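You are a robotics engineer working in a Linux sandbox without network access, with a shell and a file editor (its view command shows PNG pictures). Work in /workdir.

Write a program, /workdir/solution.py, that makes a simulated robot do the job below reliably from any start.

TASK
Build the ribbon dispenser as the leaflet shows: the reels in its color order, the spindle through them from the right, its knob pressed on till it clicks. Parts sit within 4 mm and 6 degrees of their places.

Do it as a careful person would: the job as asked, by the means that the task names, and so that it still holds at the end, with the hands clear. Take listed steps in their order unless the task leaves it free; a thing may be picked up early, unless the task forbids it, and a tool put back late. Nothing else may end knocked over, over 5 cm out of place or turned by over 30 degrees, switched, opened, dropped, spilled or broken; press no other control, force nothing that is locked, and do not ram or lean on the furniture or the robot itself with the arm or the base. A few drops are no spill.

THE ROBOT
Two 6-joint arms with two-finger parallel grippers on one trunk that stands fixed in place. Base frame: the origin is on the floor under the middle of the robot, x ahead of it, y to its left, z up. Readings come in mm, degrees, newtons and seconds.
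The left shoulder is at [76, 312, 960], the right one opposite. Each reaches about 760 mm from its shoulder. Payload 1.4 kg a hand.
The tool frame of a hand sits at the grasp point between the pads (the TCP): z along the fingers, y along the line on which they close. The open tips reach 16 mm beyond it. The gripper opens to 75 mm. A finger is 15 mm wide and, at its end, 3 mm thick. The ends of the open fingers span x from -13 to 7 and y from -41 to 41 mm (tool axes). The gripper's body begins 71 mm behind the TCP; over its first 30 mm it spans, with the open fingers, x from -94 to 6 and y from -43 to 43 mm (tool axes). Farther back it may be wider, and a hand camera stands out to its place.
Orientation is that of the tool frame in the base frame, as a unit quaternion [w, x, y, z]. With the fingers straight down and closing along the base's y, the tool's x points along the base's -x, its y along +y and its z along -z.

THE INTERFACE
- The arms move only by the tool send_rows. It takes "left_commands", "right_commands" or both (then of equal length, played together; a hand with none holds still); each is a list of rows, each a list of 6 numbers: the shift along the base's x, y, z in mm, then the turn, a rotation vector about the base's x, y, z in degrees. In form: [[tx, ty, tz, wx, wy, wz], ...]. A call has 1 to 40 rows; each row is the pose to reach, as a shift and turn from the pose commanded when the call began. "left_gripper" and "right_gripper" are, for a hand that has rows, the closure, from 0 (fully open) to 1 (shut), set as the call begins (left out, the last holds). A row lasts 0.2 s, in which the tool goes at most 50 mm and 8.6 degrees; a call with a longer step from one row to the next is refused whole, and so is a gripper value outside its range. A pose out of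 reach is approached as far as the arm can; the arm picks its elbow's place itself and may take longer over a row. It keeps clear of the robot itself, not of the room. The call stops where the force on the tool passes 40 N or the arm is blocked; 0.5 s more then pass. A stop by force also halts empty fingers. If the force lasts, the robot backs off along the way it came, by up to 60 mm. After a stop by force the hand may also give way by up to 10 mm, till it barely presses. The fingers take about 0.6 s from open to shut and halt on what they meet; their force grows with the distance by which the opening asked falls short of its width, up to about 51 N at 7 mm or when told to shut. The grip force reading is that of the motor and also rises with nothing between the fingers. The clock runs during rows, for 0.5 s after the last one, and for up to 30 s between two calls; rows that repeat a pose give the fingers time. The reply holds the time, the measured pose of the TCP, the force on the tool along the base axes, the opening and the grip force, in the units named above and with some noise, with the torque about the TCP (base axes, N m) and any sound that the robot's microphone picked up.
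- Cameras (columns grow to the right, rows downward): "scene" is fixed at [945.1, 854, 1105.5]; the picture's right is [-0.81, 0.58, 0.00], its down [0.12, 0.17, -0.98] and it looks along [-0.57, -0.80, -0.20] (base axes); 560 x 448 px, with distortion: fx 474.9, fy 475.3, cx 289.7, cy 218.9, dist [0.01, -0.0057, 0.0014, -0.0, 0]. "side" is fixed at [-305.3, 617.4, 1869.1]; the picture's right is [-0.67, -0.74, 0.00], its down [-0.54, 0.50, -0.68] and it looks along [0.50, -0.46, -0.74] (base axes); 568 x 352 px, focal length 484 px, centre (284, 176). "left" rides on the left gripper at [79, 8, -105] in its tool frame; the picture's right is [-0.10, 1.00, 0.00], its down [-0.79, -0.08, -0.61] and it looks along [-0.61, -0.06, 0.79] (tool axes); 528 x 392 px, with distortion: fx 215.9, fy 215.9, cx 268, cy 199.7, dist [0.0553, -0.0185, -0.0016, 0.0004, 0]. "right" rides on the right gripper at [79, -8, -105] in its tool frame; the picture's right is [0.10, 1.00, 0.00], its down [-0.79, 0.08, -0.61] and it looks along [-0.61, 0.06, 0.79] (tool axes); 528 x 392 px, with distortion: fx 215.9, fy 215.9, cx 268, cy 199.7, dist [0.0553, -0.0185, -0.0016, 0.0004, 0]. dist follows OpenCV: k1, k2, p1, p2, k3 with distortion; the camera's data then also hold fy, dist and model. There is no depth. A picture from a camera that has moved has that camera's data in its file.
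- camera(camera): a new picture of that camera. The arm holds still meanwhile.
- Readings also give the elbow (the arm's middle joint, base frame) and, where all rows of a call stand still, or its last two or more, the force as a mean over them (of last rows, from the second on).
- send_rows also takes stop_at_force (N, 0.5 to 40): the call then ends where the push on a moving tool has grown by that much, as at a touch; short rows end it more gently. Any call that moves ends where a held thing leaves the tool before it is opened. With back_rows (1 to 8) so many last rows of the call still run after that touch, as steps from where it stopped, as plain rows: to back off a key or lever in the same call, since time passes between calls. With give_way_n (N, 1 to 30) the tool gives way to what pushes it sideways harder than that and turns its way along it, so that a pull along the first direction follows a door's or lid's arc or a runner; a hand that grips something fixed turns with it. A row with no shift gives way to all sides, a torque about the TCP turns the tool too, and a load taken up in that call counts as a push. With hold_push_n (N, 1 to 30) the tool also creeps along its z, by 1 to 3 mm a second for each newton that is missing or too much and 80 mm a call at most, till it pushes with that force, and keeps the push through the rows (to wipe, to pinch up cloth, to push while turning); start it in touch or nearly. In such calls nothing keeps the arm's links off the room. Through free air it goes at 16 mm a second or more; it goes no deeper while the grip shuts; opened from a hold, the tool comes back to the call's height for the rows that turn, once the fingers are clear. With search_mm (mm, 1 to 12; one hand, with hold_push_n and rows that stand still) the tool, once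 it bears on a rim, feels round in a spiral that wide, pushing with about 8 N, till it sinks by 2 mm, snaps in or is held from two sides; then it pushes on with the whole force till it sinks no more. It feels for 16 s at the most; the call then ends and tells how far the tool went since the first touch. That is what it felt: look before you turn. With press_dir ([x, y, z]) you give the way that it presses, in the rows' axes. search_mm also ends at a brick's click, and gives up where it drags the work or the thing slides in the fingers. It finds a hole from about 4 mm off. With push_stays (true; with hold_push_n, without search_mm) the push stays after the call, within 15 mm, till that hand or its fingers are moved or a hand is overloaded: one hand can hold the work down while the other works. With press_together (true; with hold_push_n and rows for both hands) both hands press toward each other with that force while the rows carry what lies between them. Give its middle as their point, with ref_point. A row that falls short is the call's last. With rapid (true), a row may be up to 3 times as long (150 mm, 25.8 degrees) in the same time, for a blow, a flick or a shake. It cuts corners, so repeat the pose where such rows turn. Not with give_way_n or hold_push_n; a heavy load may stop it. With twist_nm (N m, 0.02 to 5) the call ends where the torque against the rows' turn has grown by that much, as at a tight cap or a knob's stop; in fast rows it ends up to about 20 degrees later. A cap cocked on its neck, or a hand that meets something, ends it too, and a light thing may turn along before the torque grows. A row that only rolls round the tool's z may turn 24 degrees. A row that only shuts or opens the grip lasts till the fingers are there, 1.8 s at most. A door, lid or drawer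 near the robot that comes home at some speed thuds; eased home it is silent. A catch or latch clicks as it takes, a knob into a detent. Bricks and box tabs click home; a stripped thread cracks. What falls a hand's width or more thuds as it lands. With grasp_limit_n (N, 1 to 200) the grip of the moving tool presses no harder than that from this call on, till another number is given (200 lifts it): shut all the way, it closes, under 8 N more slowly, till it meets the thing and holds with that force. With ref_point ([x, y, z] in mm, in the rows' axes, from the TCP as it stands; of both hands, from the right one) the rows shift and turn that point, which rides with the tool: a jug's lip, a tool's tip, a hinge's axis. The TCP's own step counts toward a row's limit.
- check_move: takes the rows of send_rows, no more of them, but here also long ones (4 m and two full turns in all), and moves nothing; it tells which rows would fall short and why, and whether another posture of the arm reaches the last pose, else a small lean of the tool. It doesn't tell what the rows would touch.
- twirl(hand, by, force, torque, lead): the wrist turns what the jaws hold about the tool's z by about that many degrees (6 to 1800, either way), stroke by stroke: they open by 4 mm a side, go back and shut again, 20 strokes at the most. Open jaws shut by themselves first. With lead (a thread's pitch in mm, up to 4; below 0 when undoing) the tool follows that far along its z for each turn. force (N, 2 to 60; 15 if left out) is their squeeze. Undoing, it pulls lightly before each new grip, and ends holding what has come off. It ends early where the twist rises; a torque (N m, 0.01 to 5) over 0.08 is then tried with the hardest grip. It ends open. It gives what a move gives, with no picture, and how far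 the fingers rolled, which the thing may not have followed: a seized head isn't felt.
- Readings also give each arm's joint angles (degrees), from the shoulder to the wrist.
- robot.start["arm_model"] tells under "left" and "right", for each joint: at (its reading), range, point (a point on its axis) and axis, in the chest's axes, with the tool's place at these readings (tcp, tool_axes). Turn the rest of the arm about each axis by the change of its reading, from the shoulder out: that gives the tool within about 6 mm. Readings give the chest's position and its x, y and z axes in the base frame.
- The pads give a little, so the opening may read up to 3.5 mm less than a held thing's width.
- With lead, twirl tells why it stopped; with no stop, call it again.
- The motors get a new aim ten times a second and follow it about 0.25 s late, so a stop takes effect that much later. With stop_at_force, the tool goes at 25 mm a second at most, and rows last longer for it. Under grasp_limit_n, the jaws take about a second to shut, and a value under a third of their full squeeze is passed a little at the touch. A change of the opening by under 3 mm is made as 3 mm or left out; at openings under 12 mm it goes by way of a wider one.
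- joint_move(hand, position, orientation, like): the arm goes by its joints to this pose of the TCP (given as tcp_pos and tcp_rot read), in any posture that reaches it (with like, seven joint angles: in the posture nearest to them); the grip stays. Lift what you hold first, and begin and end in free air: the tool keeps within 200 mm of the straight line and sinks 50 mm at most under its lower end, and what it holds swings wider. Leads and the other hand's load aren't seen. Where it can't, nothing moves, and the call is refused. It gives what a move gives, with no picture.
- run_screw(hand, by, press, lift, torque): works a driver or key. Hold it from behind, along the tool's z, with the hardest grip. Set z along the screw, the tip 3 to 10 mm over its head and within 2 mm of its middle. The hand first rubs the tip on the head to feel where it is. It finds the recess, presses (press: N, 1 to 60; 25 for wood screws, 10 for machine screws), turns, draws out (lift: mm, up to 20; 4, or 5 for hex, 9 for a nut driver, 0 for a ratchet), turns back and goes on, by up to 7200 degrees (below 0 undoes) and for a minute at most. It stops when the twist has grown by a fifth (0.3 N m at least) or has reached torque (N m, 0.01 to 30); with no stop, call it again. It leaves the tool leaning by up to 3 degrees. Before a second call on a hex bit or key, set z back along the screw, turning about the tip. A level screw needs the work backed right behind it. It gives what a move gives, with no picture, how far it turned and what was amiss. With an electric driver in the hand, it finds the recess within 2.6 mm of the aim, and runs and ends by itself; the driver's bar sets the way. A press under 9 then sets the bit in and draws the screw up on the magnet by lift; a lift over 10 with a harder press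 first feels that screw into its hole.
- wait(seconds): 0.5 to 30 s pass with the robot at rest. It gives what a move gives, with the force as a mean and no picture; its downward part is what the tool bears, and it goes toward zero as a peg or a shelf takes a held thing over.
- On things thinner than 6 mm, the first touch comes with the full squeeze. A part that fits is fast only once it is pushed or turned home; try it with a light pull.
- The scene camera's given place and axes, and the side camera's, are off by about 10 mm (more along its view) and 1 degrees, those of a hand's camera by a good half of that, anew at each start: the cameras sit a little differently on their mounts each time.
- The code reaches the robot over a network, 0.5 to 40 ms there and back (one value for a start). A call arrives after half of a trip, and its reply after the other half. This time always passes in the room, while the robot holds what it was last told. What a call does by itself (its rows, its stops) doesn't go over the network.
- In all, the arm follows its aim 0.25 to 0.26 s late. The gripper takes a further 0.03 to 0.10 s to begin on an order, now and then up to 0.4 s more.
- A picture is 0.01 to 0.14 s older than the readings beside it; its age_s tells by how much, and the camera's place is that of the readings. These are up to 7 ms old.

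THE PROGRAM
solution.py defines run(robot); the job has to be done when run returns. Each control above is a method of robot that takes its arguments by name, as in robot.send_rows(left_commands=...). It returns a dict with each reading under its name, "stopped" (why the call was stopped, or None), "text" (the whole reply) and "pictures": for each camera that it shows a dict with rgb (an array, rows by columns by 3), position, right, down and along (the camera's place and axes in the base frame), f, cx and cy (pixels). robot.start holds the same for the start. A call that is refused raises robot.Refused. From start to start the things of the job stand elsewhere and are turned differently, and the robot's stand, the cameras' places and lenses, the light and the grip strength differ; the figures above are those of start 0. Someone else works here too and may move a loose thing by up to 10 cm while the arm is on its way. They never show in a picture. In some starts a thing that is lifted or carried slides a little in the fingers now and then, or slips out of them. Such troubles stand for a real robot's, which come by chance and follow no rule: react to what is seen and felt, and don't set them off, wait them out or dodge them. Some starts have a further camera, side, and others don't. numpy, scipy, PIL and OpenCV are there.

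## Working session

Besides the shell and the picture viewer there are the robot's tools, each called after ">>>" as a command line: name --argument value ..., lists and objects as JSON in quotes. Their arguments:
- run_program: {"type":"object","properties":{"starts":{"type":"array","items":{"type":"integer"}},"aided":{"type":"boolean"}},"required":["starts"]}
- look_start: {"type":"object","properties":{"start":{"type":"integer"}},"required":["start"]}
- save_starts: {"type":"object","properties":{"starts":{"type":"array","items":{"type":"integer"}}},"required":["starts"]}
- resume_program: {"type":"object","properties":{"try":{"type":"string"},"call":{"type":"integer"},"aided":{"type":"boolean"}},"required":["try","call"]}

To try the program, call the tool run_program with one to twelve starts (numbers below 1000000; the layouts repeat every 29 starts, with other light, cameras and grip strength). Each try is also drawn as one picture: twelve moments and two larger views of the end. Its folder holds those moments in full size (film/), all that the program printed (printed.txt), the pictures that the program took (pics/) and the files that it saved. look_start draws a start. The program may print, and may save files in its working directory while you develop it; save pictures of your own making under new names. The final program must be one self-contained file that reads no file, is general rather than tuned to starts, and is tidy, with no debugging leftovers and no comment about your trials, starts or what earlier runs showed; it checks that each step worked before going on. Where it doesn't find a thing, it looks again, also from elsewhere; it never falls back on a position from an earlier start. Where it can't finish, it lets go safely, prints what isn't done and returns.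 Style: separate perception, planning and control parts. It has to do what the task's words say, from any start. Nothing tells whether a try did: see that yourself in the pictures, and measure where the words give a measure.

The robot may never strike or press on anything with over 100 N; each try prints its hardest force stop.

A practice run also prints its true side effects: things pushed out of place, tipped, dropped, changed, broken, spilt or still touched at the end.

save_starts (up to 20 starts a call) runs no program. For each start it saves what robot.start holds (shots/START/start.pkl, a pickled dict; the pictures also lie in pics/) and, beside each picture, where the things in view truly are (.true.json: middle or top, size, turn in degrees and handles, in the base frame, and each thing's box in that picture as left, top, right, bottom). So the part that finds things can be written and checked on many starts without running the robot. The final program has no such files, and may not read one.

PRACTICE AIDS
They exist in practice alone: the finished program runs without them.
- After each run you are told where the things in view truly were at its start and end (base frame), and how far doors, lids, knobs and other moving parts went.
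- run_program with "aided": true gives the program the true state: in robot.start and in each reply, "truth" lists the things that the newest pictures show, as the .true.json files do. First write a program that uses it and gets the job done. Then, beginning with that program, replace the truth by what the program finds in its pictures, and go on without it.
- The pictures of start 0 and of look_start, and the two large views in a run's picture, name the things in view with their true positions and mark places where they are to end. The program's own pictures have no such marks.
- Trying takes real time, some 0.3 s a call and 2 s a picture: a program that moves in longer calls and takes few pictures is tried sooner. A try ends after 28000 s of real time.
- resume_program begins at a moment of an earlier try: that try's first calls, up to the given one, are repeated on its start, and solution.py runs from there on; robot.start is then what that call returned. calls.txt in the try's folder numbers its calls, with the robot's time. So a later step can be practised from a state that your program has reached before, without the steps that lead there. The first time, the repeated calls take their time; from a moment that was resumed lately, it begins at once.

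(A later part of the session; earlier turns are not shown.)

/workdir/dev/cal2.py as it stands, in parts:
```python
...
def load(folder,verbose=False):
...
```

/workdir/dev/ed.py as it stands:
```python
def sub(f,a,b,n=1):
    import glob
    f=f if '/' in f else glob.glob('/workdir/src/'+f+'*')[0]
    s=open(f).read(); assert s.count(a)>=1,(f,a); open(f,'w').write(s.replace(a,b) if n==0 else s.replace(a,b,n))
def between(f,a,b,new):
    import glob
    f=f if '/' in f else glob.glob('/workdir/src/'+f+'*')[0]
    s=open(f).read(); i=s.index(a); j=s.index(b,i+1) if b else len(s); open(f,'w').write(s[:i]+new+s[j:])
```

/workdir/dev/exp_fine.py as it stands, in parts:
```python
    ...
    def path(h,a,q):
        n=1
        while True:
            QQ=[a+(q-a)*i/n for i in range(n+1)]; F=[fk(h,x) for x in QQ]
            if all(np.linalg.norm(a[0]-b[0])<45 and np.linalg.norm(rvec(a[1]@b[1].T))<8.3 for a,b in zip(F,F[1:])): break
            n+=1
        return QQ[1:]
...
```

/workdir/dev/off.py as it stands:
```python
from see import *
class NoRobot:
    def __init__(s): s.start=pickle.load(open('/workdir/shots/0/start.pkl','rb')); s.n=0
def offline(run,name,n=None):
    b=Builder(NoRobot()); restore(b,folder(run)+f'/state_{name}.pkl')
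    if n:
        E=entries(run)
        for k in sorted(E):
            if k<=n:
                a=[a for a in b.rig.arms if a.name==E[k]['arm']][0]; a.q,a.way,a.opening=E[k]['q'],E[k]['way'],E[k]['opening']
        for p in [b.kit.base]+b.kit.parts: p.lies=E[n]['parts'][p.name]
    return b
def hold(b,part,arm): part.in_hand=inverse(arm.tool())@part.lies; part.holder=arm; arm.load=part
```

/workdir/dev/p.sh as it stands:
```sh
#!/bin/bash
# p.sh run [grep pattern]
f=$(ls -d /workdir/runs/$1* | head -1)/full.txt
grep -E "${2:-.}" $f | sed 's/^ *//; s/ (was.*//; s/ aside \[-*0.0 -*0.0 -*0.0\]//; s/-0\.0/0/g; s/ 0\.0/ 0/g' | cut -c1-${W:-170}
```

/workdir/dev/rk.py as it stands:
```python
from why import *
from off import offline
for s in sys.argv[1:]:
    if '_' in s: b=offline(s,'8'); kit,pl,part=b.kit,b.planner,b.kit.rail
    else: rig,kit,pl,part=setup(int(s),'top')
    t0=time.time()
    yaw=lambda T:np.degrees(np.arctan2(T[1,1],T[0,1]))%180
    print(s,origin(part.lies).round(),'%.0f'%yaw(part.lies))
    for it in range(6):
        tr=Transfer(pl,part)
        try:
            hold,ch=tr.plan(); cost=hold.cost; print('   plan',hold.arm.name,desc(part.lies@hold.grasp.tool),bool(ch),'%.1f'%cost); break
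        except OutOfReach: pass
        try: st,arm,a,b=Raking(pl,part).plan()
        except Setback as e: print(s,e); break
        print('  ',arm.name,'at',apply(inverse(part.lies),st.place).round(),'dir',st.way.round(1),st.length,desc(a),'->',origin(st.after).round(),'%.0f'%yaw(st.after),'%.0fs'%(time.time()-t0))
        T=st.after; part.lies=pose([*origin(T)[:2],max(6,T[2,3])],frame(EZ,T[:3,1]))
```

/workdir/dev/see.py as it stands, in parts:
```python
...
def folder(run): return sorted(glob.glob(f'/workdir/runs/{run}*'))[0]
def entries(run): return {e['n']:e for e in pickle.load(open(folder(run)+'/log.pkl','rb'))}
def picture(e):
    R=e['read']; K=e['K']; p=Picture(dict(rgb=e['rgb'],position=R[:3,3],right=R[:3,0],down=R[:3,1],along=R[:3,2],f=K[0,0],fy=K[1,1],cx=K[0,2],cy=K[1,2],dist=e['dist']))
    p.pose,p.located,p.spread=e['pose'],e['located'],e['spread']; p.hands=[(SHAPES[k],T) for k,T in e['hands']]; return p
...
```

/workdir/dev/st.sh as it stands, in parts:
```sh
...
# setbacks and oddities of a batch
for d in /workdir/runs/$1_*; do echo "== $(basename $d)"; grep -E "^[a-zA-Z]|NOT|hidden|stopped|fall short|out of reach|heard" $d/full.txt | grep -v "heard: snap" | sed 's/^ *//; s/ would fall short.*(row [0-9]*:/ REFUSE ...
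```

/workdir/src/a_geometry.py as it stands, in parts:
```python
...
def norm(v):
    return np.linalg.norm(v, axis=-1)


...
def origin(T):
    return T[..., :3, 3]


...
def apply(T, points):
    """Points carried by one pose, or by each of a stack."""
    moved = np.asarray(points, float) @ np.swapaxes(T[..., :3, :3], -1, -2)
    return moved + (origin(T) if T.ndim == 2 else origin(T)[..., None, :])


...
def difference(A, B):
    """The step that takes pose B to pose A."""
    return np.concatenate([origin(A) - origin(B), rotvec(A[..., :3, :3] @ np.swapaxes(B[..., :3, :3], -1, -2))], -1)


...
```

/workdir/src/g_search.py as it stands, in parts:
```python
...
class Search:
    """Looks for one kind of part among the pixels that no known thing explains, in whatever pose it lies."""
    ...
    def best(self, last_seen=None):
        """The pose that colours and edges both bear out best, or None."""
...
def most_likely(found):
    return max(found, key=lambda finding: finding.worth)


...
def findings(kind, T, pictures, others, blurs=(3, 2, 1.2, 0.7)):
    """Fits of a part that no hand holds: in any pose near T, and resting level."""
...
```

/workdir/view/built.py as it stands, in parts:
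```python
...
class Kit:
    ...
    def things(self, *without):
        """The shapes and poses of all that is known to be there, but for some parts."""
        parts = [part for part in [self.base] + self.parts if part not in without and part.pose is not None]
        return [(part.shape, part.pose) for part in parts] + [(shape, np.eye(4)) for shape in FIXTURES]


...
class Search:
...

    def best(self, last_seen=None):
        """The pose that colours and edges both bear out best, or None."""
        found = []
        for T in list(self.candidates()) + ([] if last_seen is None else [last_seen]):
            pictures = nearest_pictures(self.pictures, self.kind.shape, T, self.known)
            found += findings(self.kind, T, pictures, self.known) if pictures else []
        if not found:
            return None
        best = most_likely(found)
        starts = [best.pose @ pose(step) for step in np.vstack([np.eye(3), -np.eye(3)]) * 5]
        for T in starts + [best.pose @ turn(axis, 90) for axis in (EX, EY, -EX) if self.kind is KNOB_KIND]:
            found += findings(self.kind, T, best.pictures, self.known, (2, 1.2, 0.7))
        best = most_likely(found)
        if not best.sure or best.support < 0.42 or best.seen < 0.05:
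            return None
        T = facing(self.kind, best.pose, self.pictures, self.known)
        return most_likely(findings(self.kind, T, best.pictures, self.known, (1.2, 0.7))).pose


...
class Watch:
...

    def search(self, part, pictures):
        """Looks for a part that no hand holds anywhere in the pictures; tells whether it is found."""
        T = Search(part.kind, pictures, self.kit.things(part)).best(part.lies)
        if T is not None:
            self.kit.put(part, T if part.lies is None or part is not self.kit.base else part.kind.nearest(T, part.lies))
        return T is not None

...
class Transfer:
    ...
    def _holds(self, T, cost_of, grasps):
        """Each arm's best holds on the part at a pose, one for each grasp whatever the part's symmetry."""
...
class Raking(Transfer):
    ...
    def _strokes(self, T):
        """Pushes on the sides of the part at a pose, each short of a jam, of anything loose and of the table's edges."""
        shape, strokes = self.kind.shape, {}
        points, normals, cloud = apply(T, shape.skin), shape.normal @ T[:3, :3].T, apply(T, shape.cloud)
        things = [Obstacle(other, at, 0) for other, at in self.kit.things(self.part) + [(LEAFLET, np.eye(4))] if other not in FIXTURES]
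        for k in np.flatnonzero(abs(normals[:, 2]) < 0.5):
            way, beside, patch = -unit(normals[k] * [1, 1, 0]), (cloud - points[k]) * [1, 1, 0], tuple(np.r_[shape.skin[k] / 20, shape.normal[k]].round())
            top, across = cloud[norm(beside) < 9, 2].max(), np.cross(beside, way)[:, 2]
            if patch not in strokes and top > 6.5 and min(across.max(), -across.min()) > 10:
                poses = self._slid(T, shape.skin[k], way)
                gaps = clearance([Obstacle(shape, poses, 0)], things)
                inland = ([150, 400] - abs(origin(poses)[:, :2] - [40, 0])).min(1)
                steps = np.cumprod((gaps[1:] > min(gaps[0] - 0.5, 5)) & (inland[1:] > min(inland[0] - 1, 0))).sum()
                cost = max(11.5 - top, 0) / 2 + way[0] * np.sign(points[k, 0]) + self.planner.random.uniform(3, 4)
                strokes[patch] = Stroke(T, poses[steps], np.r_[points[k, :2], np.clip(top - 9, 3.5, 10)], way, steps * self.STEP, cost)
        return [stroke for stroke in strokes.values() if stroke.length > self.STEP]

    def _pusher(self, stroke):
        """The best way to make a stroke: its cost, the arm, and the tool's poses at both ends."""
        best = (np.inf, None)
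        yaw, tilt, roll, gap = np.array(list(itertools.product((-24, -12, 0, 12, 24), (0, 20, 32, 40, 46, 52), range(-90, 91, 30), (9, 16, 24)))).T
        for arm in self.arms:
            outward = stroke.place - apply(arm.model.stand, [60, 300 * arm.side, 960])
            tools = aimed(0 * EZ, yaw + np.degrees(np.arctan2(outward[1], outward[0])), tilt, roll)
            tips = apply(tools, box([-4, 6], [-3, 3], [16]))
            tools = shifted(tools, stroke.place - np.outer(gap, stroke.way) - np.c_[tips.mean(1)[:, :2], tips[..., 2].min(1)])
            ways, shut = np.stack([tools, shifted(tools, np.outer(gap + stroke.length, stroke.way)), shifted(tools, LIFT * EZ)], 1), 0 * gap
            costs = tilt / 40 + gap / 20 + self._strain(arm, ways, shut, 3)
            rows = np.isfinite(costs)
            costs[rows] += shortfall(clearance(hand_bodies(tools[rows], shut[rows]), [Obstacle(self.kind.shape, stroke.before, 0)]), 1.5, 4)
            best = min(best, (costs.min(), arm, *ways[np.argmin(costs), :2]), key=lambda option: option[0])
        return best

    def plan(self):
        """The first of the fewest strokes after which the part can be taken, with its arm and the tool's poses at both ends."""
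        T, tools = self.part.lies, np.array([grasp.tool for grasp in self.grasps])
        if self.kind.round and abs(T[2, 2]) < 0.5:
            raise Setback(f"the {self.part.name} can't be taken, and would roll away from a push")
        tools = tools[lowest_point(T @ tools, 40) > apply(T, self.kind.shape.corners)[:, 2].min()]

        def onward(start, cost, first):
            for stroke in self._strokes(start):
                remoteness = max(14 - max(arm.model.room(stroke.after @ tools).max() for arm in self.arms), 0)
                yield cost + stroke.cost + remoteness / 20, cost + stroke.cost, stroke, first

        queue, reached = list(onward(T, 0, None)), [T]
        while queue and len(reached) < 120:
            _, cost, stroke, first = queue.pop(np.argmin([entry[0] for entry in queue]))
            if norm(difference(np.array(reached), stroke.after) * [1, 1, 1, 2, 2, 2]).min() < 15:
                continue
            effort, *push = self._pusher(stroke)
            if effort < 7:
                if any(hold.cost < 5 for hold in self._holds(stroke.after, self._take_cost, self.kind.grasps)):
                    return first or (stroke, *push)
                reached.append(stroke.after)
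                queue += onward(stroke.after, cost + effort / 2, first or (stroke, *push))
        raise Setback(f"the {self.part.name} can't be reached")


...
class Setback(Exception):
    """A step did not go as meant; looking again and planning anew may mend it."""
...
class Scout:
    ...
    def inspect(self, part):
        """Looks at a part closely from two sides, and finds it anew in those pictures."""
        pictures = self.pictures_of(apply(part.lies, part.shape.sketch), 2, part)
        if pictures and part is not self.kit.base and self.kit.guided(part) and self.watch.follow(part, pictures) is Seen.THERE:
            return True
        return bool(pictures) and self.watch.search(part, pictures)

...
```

```bash
cd /workdir && sed -n '/^def rests_near/,$p' src/g_search.py | head -40; cat > dev/t.py <<'E'
from off import *
def trial(run,state,name,ns):
    E=entries(run); b=offline(run,state); part=[p for p in b.kit.parts if p.name.startswith(name)][0]; ps=[picture(E[n]) for n in ns]
    T=Search(part.kind,ps,b.kit.things(part)).best()
    if T is None: print(run,ns,None); return
    f=most_likely(findings(part.kind,T,ps,b.kit.things(part),(1.2,0.7))); print(run,name,ns,f1(origin(T)),'col %.2f sup %.2f seen %.2f'%(f.colours,f.support,f.seen),'low %.1f'%apply(T,part.shape.corners)[:,2].min())
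E=entries('035_start24'); ns=[n for n in sorted(E) if 491<n<510]; print(ns)
trial('035_start24','8','top',ns[:1]); trial('035_start24','8','top',ns[1:3])
for r in '1 2 3 4 8 13 23'.split():
    run='035_start'+r; E=entries(run)
    for st,nm in(('8','top'),('7','knob')):
        n=pickle.load(open(folder(run)+f'/state_{st}.pkl','rb'))['n']; ns=[k for k in sorted(E) if k>n][:2]; trial(run,st,nm,ns)
E=entries('034_start23'); ns=[n for n in sorted(E) if 440<n]
for l in open(folder('034_start23')+'/full.txt'):
    if 'knob at' in l or 'knob moved' in l: 
        n=int(l.split(']')[0].split('[')[1])
        if n>440: k=ns.index(n); trial('034_start23','7','knob',ns[k-(1 if 'moved' in l else 3):k+1])
E
python3 dev/t.py
```

```text
def rests_near(kind, T):
    """The poses near T in which a part would rest level on the mat or on the table beside it."""
    floor = 0 if (abs(apply(T, kind.shape.middle)[:2]) < MAT_HALF + 8).all() else TABLE_TOP
    rests = []
    if kind is SPINDLE_KIND and abs(origin(T) - origin(SPINDLE_ON_RESTS))[[0, 2]].max() < 6 and abs(T[1, 2]) > 0.99:
        return [pose([*T[:2, 3], SPINDLE_ON_RESTS[2, 3]], turn_onto(T[:3, 2], T[:3, 2] * [1, 1, 0]) @ T[:3, :3])]
    for rest in kind.rests:
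        alike = T @ kind.symmetries
        up = (alike[:, :3, :3] @ rest[2, :3])[np.argmax(alike[:, 2, :3] @ rest[2, :3])]
        if kind.round:
            axis = T[:3, 2] * [1, 1, 0] if abs(rest[2, 2]) < 0.5 else 0 * EZ
            level = turn_onto(T[:3, 2], unit(axis) + EZ * rest[2, 2] * (1 if axis.any() else np.sign(T[2, 2] * rest[2, 2])))
        else:
            level = turn_onto(up, EZ)
        lever = kind.shape.radius * (0.4 if kind is KNOB_KIND else 1)
        if np.radians(norm(rotvec(level))) * lever < 14 and abs(T[2, 3] - rest[2, 3] - floor) < 6:
            rests.append(pose([*T[:2, 3], rest[2, 3] + floor], level @ T[:3, :3]))
    return rests
[497, 500, 504]
035_start24 top [497] [-202.6 18.7 -3.0] col 0.33 sup 0.47 seen 0.10 low -9.0
035_start24 [500, 504] None
035_start1 top [478, 481] [146.9 -310.3 7.5] col 0.92 sup 0.64 seen 0.57 low -8.7
035_start1 knob [416, 419] [-104.0 -223.0 10.0] col 0.64 sup 0.62 seen 0.47 low -0.0
035_start2 top [496, 500] [196.5 -320.3 3.1] col 0.98 sup 0.77 seen 0.59 low -9.8
035_start2 knob [436, 440] [-85.9 -209.9 10.0] col 0.73 sup 0.60 seen 0.46 low -0.0
035_start3 top [532, 536] [99.0 -331.9 13.7] col 0.98 sup 0.80 seen 0.56 low 7.4
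035_start3 knob [475, 479] [-145.0 -291.6 10.0] col 0.73 sup 0.59 seen 0.47 low -0.0
035_start4 top [460, 464] [133.9 -310.3 12.1] col 0.99 sup 0.78 seen 0.50 low -0.2
035_start4 knob [396, 403] [-80.9 -242.9 10.0] col 0.56 sup 0.64 seen 0.47 low -0.0
035_start8 top [518, 522] [151.9 -151.8 6.0] col 0.98 sup 0.77 seen 0.51 low -0.0
035_start8 knob [423, 427] [-117.0 -251.0 10.0] col 0.79 sup 0.62 seen 0.47 low -0.0
035_start13 top [522, 525] [75.0 -261.5 10.4] col 0.82 sup 0.71 seen 0.60 low -0.6
035_start13 knob [443, 447] [-68.7 -236.2 8.5] col 0.72 sup 0.47 seen 0.47 low -1.8
035_start23 top [524, 527] [154.5 -311.3 6.1] col 0.91 sup 0.57 seen 0.57 low -6.2
035_start23 [429, 433] None
034_start23 [471, 476, 479, 482] None
034_start23 knob [488, 492] [-216.9 307.4 3.0] col 1.00 sup 0.52 seen 0.08 low -9.0
034_start23 [496, 503, 507, 511] None
034_start23 [516, 520, 525, 528] None
034_start23 [528, 533, 536, 541] None
034_start23 knob [555, 558, 561, 564] [-111.9 -454.4 1.0] col 0.19 sup 0.41 seen 0.37 low -9.0
034_start23 knob [564, 569, 572, 577] [-210.1 -233.6 3.0] col 0.44 sup 0.45 seen 0.19 low -9.0
034_start23 [582, 586, 589, 594] None
034_start23 [594, 597, 601, 606] None
034_start23 [606, 611, 615, 620] None
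```

```bash
cd /workdir && python3 - <<'E'
import sys; sys.path.insert(0,'dev')
from ed import *
sub('g_s','''    def best(self, last_seen=None):
        """The pose that colours and edges both bear out best, or None."""''','''    def best(self, last_seen=None, close=False):
        """The pose that colours and edges both bear out best, or None. Close pictures of the part have to show it plainly."""''')
sub('g_s','''        if not best.sure or best.support < 0.42 or best.seen < 0.05:
''','''        if not best.sure or best.support < 0.42 or best.seen < 0.05 or close and (best.seen < 0.11 * len(self.pictures) or best.colours < 0.3):
''')
sub('g_w','def search(self, part, pictures):','def search(self, part, pictures, close=False):')
sub('g_w','.best(part.lies)','.best(part.lies, close)')
sub('o_','return bool(pictures) and self.watch.search(part, pictures)','return bool(pictures) and self.watch.search(part, pictures, close=True)')
between('i_','''                cost = max(11.5 - top, 0) / 2 + way[0]''','''    def _pusher''','''                cost = max(11.5 - top, 0) / 2 + way[0] * np.sign(points[k, 0]) + self.planner.random.uniform(3, 4)
                place = np.r_[points[k, :2], np.clip(top - 9, 3.5, 10)]
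                strokes[patch] = [Stroke(T, poses[n], place, way, n * self.STEP, cost) for n in range(steps, 1, -3)]
        return sum(strokes.values(), [])

''')
between('i_','''        queue, reached = list(onward''',None,'''        queue, reached, best = list(onward(T, 0, None)), [T], (np.inf, None)
        while queue and len(reached) < 120:
            hope, cost, stroke, first = queue.pop(np.argmin([entry[0] for entry in queue]))
            if hope > best[0] - 4:
                break
            if norm(difference(np.array(reached), stroke.after) * [1, 1, 1, 2, 2, 2]).min() < 12:
                continue
            effort, *push = self._pusher(stroke)
            if effort < 7:
                cost, first = cost + effort / 2, first or (stroke, *push)
                taking = min([1.5 * hold.cost for hold in self._holds(stroke.after, self._take_cost, self.kind.grasps)] + [hope + 30])
                best = min(best, (cost + taking, first), key=lambda option: option[0])
                reached.append(stroke.after)
                queue += onward(stroke.after, cost, first)
        if best[1] is None:
            raise Setback(f"the {self.part.name} can't be reached")
        return best[1]
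''')
sub('dev/rk.py',"b=offline(s,'8');","b=offline(s,'8',max(entries(s)) if s.startswith('035') else None);")
sub('dev/rk.py',"from off import offline","from off import offline,entries")
E
(python3 dev/rk.py 035_start8 034_start8 8 0 6 > /tmp/a.txt 2>&1 & python3 dev/rk.py 18 9 17 26 24 > /tmp/b.txt 2>&1; wait; cat /tmp/a.txt /tmp/b.txt) | cut -c1-110;  dev/p.sh 035_start4 | awk '/saved 8/{f=1} f' | head -8
```

```text
035_start8 [128. -81.   6.] 97
   right at [15. 22. -2.] dir [1.  0.1 0. ] 20.0 y33 t46 -> [146. -79.   6.] 103 16s
   right at [-15.  85.  -2.] dir [-1.  -0.2 -0. ] 70.0 y28 t52 -> [122. -84.   6.] 72 20s
   right at [-15.  85.  -2.] dir [-1.   0.3 -0. ] 20.0 y15 t40 -> [115. -82.   6.] 64 21s
   plan right y64 t40 True 4.8
034_start8 [ 151. -152.    6.] 97
   right at [  -1. -100.   -2.] dir [-0.1  1.   0. ] 40.0 y8 t46 -> [ 147. -112.    6.] 96 2s
   right at [ 15. -44.  -2.] dir [-1.  -0.1 -0. ] 70.0 y28 t52 -> [ 101. -117.    6.] 65 3s
   plan right y65 t30 True 2.7
8 [ 153. -151.    6.] 97
   right at [  -1. -100.   -2.] dir [-0.1  1.  -0. ] 40.0 y8 t46 -> [ 148. -111.    6.] 96 2s
   right at [ 15. -44.  -2.] dir [-1.  -0.1 -0. ] 70.0 y29 t52 -> [ 103. -116.    6.] 65 3s
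   plan right y65 t30 True 3.8
0 [ 171. -337.    4.] 82
   right at [   0. -100.    3.] dir [-0.1 -1.   0. ] 60.0 y-21 t32 -> [ 163. -396.    4.] 81 5s
   right at [-15.  10.  -2.] dir [-1.   0.1 -0. ] 70.0 y-36 t40 -> [ 107. -382.    6.] 32 6s
   plan right y32 t40 False 3.3
6 [ 178. -345.    3.] 105
   right at [-15. -79.  -0.] dir [-1.  -0.3  0. ] 70.0 y-34 t20 -> [ 167. -333.    3.] 152 1s
   plan right y-28 t40 False 0.5
18 [ 158. -263.    6.] 89
   right at [ -2. 100.  -2.] dir [ 0.  1. -0.] 70.0 y-2 t32 -> [ 159. -193.    6.] 93 15s
   right at [ -2. 100.  -2.] dir [-0.1  1.  -0. ] 70.0 y4 t32 -> [ 155. -124.    6.] 98 18s
   right at [-15.  56.  -2.] dir [-1.  -0.1 -0. ] 70.0 y27 t40 -> [ 117. -129.    6.] 66 18s
   plan right y66 t30 False 1.9
9 [ 176. -342.    4.] 73
   right at [14. 22.  2.] dir [-1.   0.3  0. ] 30.0 y-2 t40 -> [ 151. -334.    4.] 82 9s
   right at [ -2. 100.  -2.] dir [-0.1 -1.  -0. ] 50.0 y-19 t32 -> [ 144. -384.    6.] 84 13s
   right at [ 15. -44.  -2.] dir [-1.   0.1 -0. ] 70.0 y-48 t46 -> [ 111. -379.    6.] 38 14s
   plan right y38 t40 False 2.3
17 [ 122. -328.   14.] 100
   right at [15. 22. -4.] dir [-1.  -0.2 -0. ] 70.0 y-33 t32 -> [  62. -339.   14.] 121 1s
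   plan right y-59 t40 False 0.2
26 [ 137. -268.   13.] 98
   right at [-14.  10.  -1.] dir [-1.  -0.1  0. ] 60.0 y-21 t32 -> [  80. -303.   13.] 148 1s
   plan right y-32 t40 False 0.8
24 [ 188. -343.    8.] 168
   plan right y-13 t44 True 1.1
== saved 8 call 454 t 874 real 812
[464] top rail moved [-0.5 0.7 0.9 -0.3 11.4 179.5]
[464] PLAN top rail: right w30 yaw65 tilt17 direct cost 0  0.7s
[473] grasped, opening 29.0
[474] stopped in row 7 (right hand): the held thing left the tool; the commanded pose is now the measured one
top rail: a move ended early (stopped in row 7 (right hand): the held thing left the tool; the commanded pose is now the measured one)
[486] top rail moved [16.0 -4.9 -40.7 4.1 16.6 3.5]
[486] RAKE right from [152.0 -315.5 8.3] at [177.7 -219.5 3.5] [-0.3 -1.0 0] 50.0 to [139.3 -363.9 8.3] turn -1
```

```bash
cd /workdir && ls && ls src dev && wc -l src/*.py && ls runs | tail -20 && cat dev/full.py dev/build.py
```

```text
dev
pics
runs
shots
solution.py
src
start0
view
dev:
__pycache__
b1.py
b2.py
b3.py
build.py
c1.py
c2.py
c3.py
c4.py
cal.pkl
cal2.py
cam.py
col.py
crop.py
dbg.py
dims.py
drive.py
e1.py
e2.py
e3.py
e4.py
e5.py
ed.py
ent.py
exp_fine.py
f1.py
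f2.py
f3.py
f4.py
f5.py
film.py
full.py
g1.py
g2.py
gd.py
gd2.py
gd3.py
grid.py
h1.py
k0.py
k1.py
k2.py
k3.py
k4.py
k5.py
kin.py
leaf.py
lib.py
m1.py
m2.py
m3.py
mont.py
off.py
p.sh
plan.py
plot.py
probe.py
probe2.py
probes.pkl
rig0.py
rk.py
s1.py
see.py
srch.py
st.sh
t.py
t1.py
t2.py
tab.py
tab2.py
tru.py
v1.py
views.pkl
why.py

src:
a_geometry.py
b_kinematics.py
c_shapes.py
c_tkit.py
d_picture.py
e_fitting.py
f_calibration.py
g_search.py
g_watch.py
h_planning.py
i_transfer.py
m_control.py
n_moving.py
o_scouting.py
p_handling.py
q_seating.py
r_building.py
   111 src/a_geometry.py
    76 src/b_kinematics.py
   139 src/c_shapes.py
   179 src/c_tkit.py
   236 src/d_picture.py
    86 src/e_fitting.py
   121 src/f_calibration.py
   250 src/g_search.py
    66 src/g_watch.py
   163 src/h_planning.py
   332 src/i_transfer.py
   223 src/m_control.py
    52 src/n_moving.py
    87 src/o_scouting.py
    99 src/p_handling.py
   139 src/q_seating.py
   101 src/r_building.py
  2460 total
033_start24
033_start6
033_start8
033_start9
034_start13
034_start17
034_start18
034_start23
034_start24
034_start6
034_start8
034_start9
035_start1
035_start13
035_start2
035_start23
035_start24
035_start3
035_start4
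035_start8
import sys
sys.path.insert(0,'/workdir/dev')
from drive import *
@guarded
def run(robot):
    b=start(robot)
    wrap(Scout,'survey',lambda *a:save(b,'survey'))
    wrap(Builder,'fit',lambda b,r,pre,part:pre or save(b,str(b.kit.parts.index(part))),lambda b,part:part.seated)
    try: b.build()
    except (GiveUp,Setback) as e: print('GIVEUP',e)
    b.withdraw()
"""Concatenates src/ into the self-contained program."""
import glob,sys
DOC='''"""Builds the ribbon dispenser: posts, reels, spindle, knob and top rail, in the leaflet's order.

The hand cameras find their own true place from the cutting mat's grid, which also teaches a model of
each arm's errors. Parts are found, and followed in the hand, by fitting their shapes to the pictures.
The file runs from geometry over perception and planning to control and the steps of the job.
"""
'''
parts=[open(f).read().strip('\n') for f in sorted(glob.glob('/workdir/src/*.py'))]
out=DOC+'\n'+'\n\n\n'.join(parts)+'\n'
open(sys.argv[1] if len(sys.argv)>1 else '/workdir/solution.py','w').write(out); print(len(out.splitlines()),'lines')
```

```bash
cd /workdir && cat dev/drive.py dev/st.sh dev/p.sh && cp dev/full.py solution.py
```

```text
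"""Development harness: logs, pickles state, keeps pictures with overlays."""
import lib
from lib import *
from tru import board_of
import traceback,functools
LOG=[]; MOVES=[]
class Counting:
    def __init__(s,robot): s._r=robot; s.n=0; s.last=robot.start; s.truth=robot.start.get('truth'); s.texts=[]
    def __getattr__(s,k):
        v=getattr(s._r,k)
        if k in('start','Refused') or not callable(v): return v
        def f(**kw):
            s.n+=1; r=v(**kw)
            if 't' in r: s.last=r
            if r.get('truth'): s.truth=r['truth']
            tx=r.get('text','')
            odd=[l for l in tx.split('\n') if l and not l.startswith(('t:','left_','right_','chest','Picture','picture','left joints allow','right joints allow')) and 'stops so far' not in l]
            if odd and k!='camera' and tx!='every row is in reach': print('   [%d] %s'%(s.n,' | '.join(odd)[:260]))
            return r
        return f
def state(b):
    return dict(n=b.rig.robot.n,arms=[{k:v for k,v in vars(a).items() if k not in('rig','load')} for a in b.rig.arms],
        parts=[dict({k:v for k,v in vars(p).items() if k not in('kind','shape','holder','seat')},holder=p.holder.name if p.holder else None) for p in [b.kit.base]+b.kit.parts])
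def save(b,name): pickle.dump(state(b),open(f'state_{name}.pkl','wb')); print('== saved',name,'call',b.rig.robot.n,'t %.0f'%b.rig.robot.last['t'],'real %.0f'%(time.time()-T0),flush=True)
def restore(b,path):
    s=pickle.load(open(path,'rb')) if isinstance(path,str) else path
    if hasattr(b.rig,'robot'): b.rig.robot.n=s['n']
    for a,d in zip(b.rig.arms,s['arms']): vars(a).update(d); a.load=None
    for p,d in zip([b.kit.base]+b.kit.parts,s['parts']):
        vars(p).update(d); p.holder={a.name:a for a in b.rig.arms}.get(d['holder'])
        if p.holder: p.holder.load=p
def f1(v): return '['+' '.join('%.1f'%x for x in np.ravel(v))+']'
def wrap(cls,name,after=None,before=None):
    old=getattr(cls,name)
    @functools.wraps(old)
    def new(self,*a,**k):
        pre=before(self,*a,**k) if before else None
        r=old(self,*a,**k)
        if after: after(self,r,pre,*a,**k)
        return r
    setattr(cls,name,new)
def desc(T):
    z=T[:3,2]; return 'yaw%.0f tilt%.0f'%(np.degrees(np.arctan2(z[1],z[0])),np.degrees(np.arccos(np.clip(-z[2],-1,1))))
def rel(kit,part):
    home=part.kind.nearest(kit.home(part),part.pose); d=difference(part.pose,home); R=kit.base.lies[:3,:3].T
    return 'tips '+f1((apply(part.pose,part.kind.tips)-apply(home,part.kind.tips))@R.T)+' turn '+f1(R@d[3:])
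T0=time.time()
def instrument(level=1):
    def looked(w,p,pre,arm):
        LOG.append(dict(n=w.rig.robot.n,arm=arm.name,pose=p.pose,located=p.located,fit=p.grid_fit,state=state(types.SimpleNamespace(rig=w.rig,kit=w.kit)) if 0 else None,
           tool=arm.tool(),opening=arm.opening,parts={q.name:q.pose for q in [w.kit.base]+w.kit.parts},K=p.K,dist=p.dist,rgb=p.rgb,read=p.read_pose,q=arm.q,way=arm.way,hands=[(SHAPE_ID.get(id(s)),T) for s,T in p.hands],spread=p.spread))
        if level>1 or not p.located: print('   [%d] look %s %s'%(w.rig.robot.n,arm.name,'model off '+f1(difference(p.pose,pre)) if p.located else 'NOT located %d %.2f'%p.grid_fit))
    wrap(Watch,'look',looked,lambda w,arm:arm.model.camera(arm.q,arm.way))
    def upd(w,r,pre,part,pictures,*a,**k):
        if part.pose is not None:
            for e in LOG[-len(pictures):]: e['parts'][part.name]=part.pose
        d=difference(part.pose,pre) if pre is not None and part.pose is not None else None
        if r is Seen.HIDDEN: print('   [%d] %s hidden'%(w.rig.robot.n,part.name)); return
        r=r in(True,Seen.THERE)
        if level>1 or not r or d is None or norm(d)>2.5: print('   [%d] %s%s %s'%(w.rig.robot.n,part.name,' held' if part.holder else '','NOT SURE' if not r else 'moved '+f1(d) if d is not None else 'at '+f1(origin(part.pose))))
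    for n in('follow','search'): wrap(Watch,n,upd,lambda w,part,*a,**k:part.pose)
    def planned(t,r,pre,*a):
        hold,ch=r; cost=hold.cost; print('[%d] PLAN %s: %s w%d %s'%(t.planner.rig.robot.n,t.part.name,hold.arm.name,hold.grasp.width,desc(t.part.pose@hold.grasp.tool)),'direct' if not ch else 'ASIDE' if not ch[0] else ('air' if ch[2] else 'mat')+' to %s w%d at %s'%(ch[0].arm.name,ch[0].grasp.width,f1(origin(ch[1]))),'cost %.1f  %.1fs'%(cost,time.time()-pre))
    wrap(Raking,'plan',lambda t,r,pre:print('[%d] RAKE'%t.planner.rig.robot.n,r[1].name,'from',f1(origin(r[0].before)),'at',f1(r[0].place),f1(r[0].way),r[0].length,'to',f1(origin(r[0].after)),'turn %.0f'%difference(r[0].after,r[0].before)[5]))
    wrap(Transfer,"plan",planned,lambda t,*a:time.time())
    wrap(Seater,'measure',lambda s,r,pre,arms,*ps:print('   [%d] measured'%s.rig.robot.n,rel(s.kit,arms[0].load),'base',f1(difference(s.kit.base.lies,pre)[[0,1,5]])),lambda s,*a:s.kit.base.lies)
    def lined(arm,r,pre,path,free=True):
        if arm.load and not free and B and norm(origin(arm.load.pose)-origin(B[0].kit.home(arm.load)))<arm.load.kind.entry+30: print('   [%d] line ->'%arm.rig.robot.n,rel(B[0].kit,arm.load),'F',f1(arm.rig.robot.last[arm.name+'_contact_force']))
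    wrap(Arm,'follow',lined)
    wrap(Arm,'follow',lambda a,r,pre,path,free=True:MOVES.append(dict(pre,name=a.name,n=a.rig.robot.n,path=np.array(path),end=a.q,free=free,load=bool(a.load))),lambda a,*x,**k:dict(start=a.q,way=a.way,lag=a.lag.copy()))
    def aimed_(s,r,pre,part,mouth,aside):
        arm=part.holder; w=s.kit.base.lies[:3,:3]@part.kind.way_in; sl=arm.stroke_for(apply(part.pose,part.kind.tips).mean(0),w)[1]; old=part.in_hand; h=s.kit.progress(part)[0]-mouth
        part.in_hand=inverse(arm.tool())@shifted(part.pose,sl*h); print('   [%d] aimed in %d, J%d, hover %.1f'%(s.rig.robot.n,s.rig.robot.n-pre,np.argmax(abs(r))+1,h),rel(s.kit,part),'aside',f1(aside)); part.in_hand=old
    wrap(Seater,'aim',aimed_,lambda s,*a:s.rig.robot.n)
    wrap(Handler,'grasp',lambda h,r,pre,part,arm,g,**k:print('   [%d] grasped, opening %.1f'%(h.rig.robot.n,arm.opening)))
    wrap(Scout,'review',lambda s,r,pre:print('[%d] REVIEW'%s.rig.robot.n,' '.join('%.1f/%.1f/%.1f'%s.kit.progress(p) for p in s.kit.parts if p.seated)))
    def checked(s,r,pre,part,eyes,*a): print('[%d] %s %s'%(s.rig.robot.n,'SEATED' if part.seated else 'NOT SEEN SEATED',part.name),rel(s.kit,part),'base',f1(difference(s.kit.base.lies,pose([40,0,0]))[[0,1,5]]))
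    wrap(Seater,'check',checked)
import types
B=[]
SHAPES=dict(f1=FINGERS[1],f2=FINGERS[-1],palm=PALM,cam=CAMERA_HOUSING,wrist=WRIST_LINK,fore=FOREARM_LINK); SHAPE_ID={id(v):k for k,v in SHAPES.items()}
def start(robot,resume=None,level=1):
    instrument(level); b=Builder(Counting(robot)); B.append(b)
    if resume: restore(b,resume)
    return b
def finish():
    pickle.dump(LOG,open('log.pkl','wb')); pickle.dump(MOVES,open('moves.pkl','wb')); print('calls',B[0].rig.robot.n,'pictures',len(LOG),'real %.0f'%(time.time()-T0))
def guarded(f):
    def run(robot):
        real=sys.stdout; sys.stdout=open('full.txt','w',buffering=1)
        try: f(robot)
        except Exception: print(''.join(traceback.format_exc().splitlines(True)[-5:]))
        finally:
            finish(); sys.stdout.close(); sys.stdout=real
            L=open('full.txt').read().splitlines(); import re
            keep=[l for l in L if re.match(r'[a-zA-Z]',l) or 'stopped' in l]
            print('\n'.join(l[:140] for l in keep[-8:])); print('seated:',[p.name[:3] for p in B[0].kit.parts if p.seated])
    return run
#!/bin/bash
# setbacks and oddities of a batch
for d in /workdir/runs/$1_*; do echo "== $(basename $d)"; grep -E "^[a-zA-Z]|NOT|hidden|stopped|fall short|out of reach|heard" $d/full.txt | grep -v "heard: snap" | sed 's/^ *//; s/ would fall short.*(row [0-9]*:/ REFUSED/; s/; short by.*//' | cut -c1-${W:-110} | uniq -f1 | tr '\n' ';' | cut -c1-${M:-1500}; echo; done
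#!/bin/bash
# p.sh run [grep pattern]
f=$(ls -d /workdir/runs/$1* | head -1)/full.txt
grep -E "${2:-.}" $f | sed 's/^ *//; s/ (was.*//; s/ aside \[-*0.0 -*0.0 -*0.0\]//; s/-0\.0/0/g; s/ 0\.0/ 0/g' | cut -c1-${W:-170}
```

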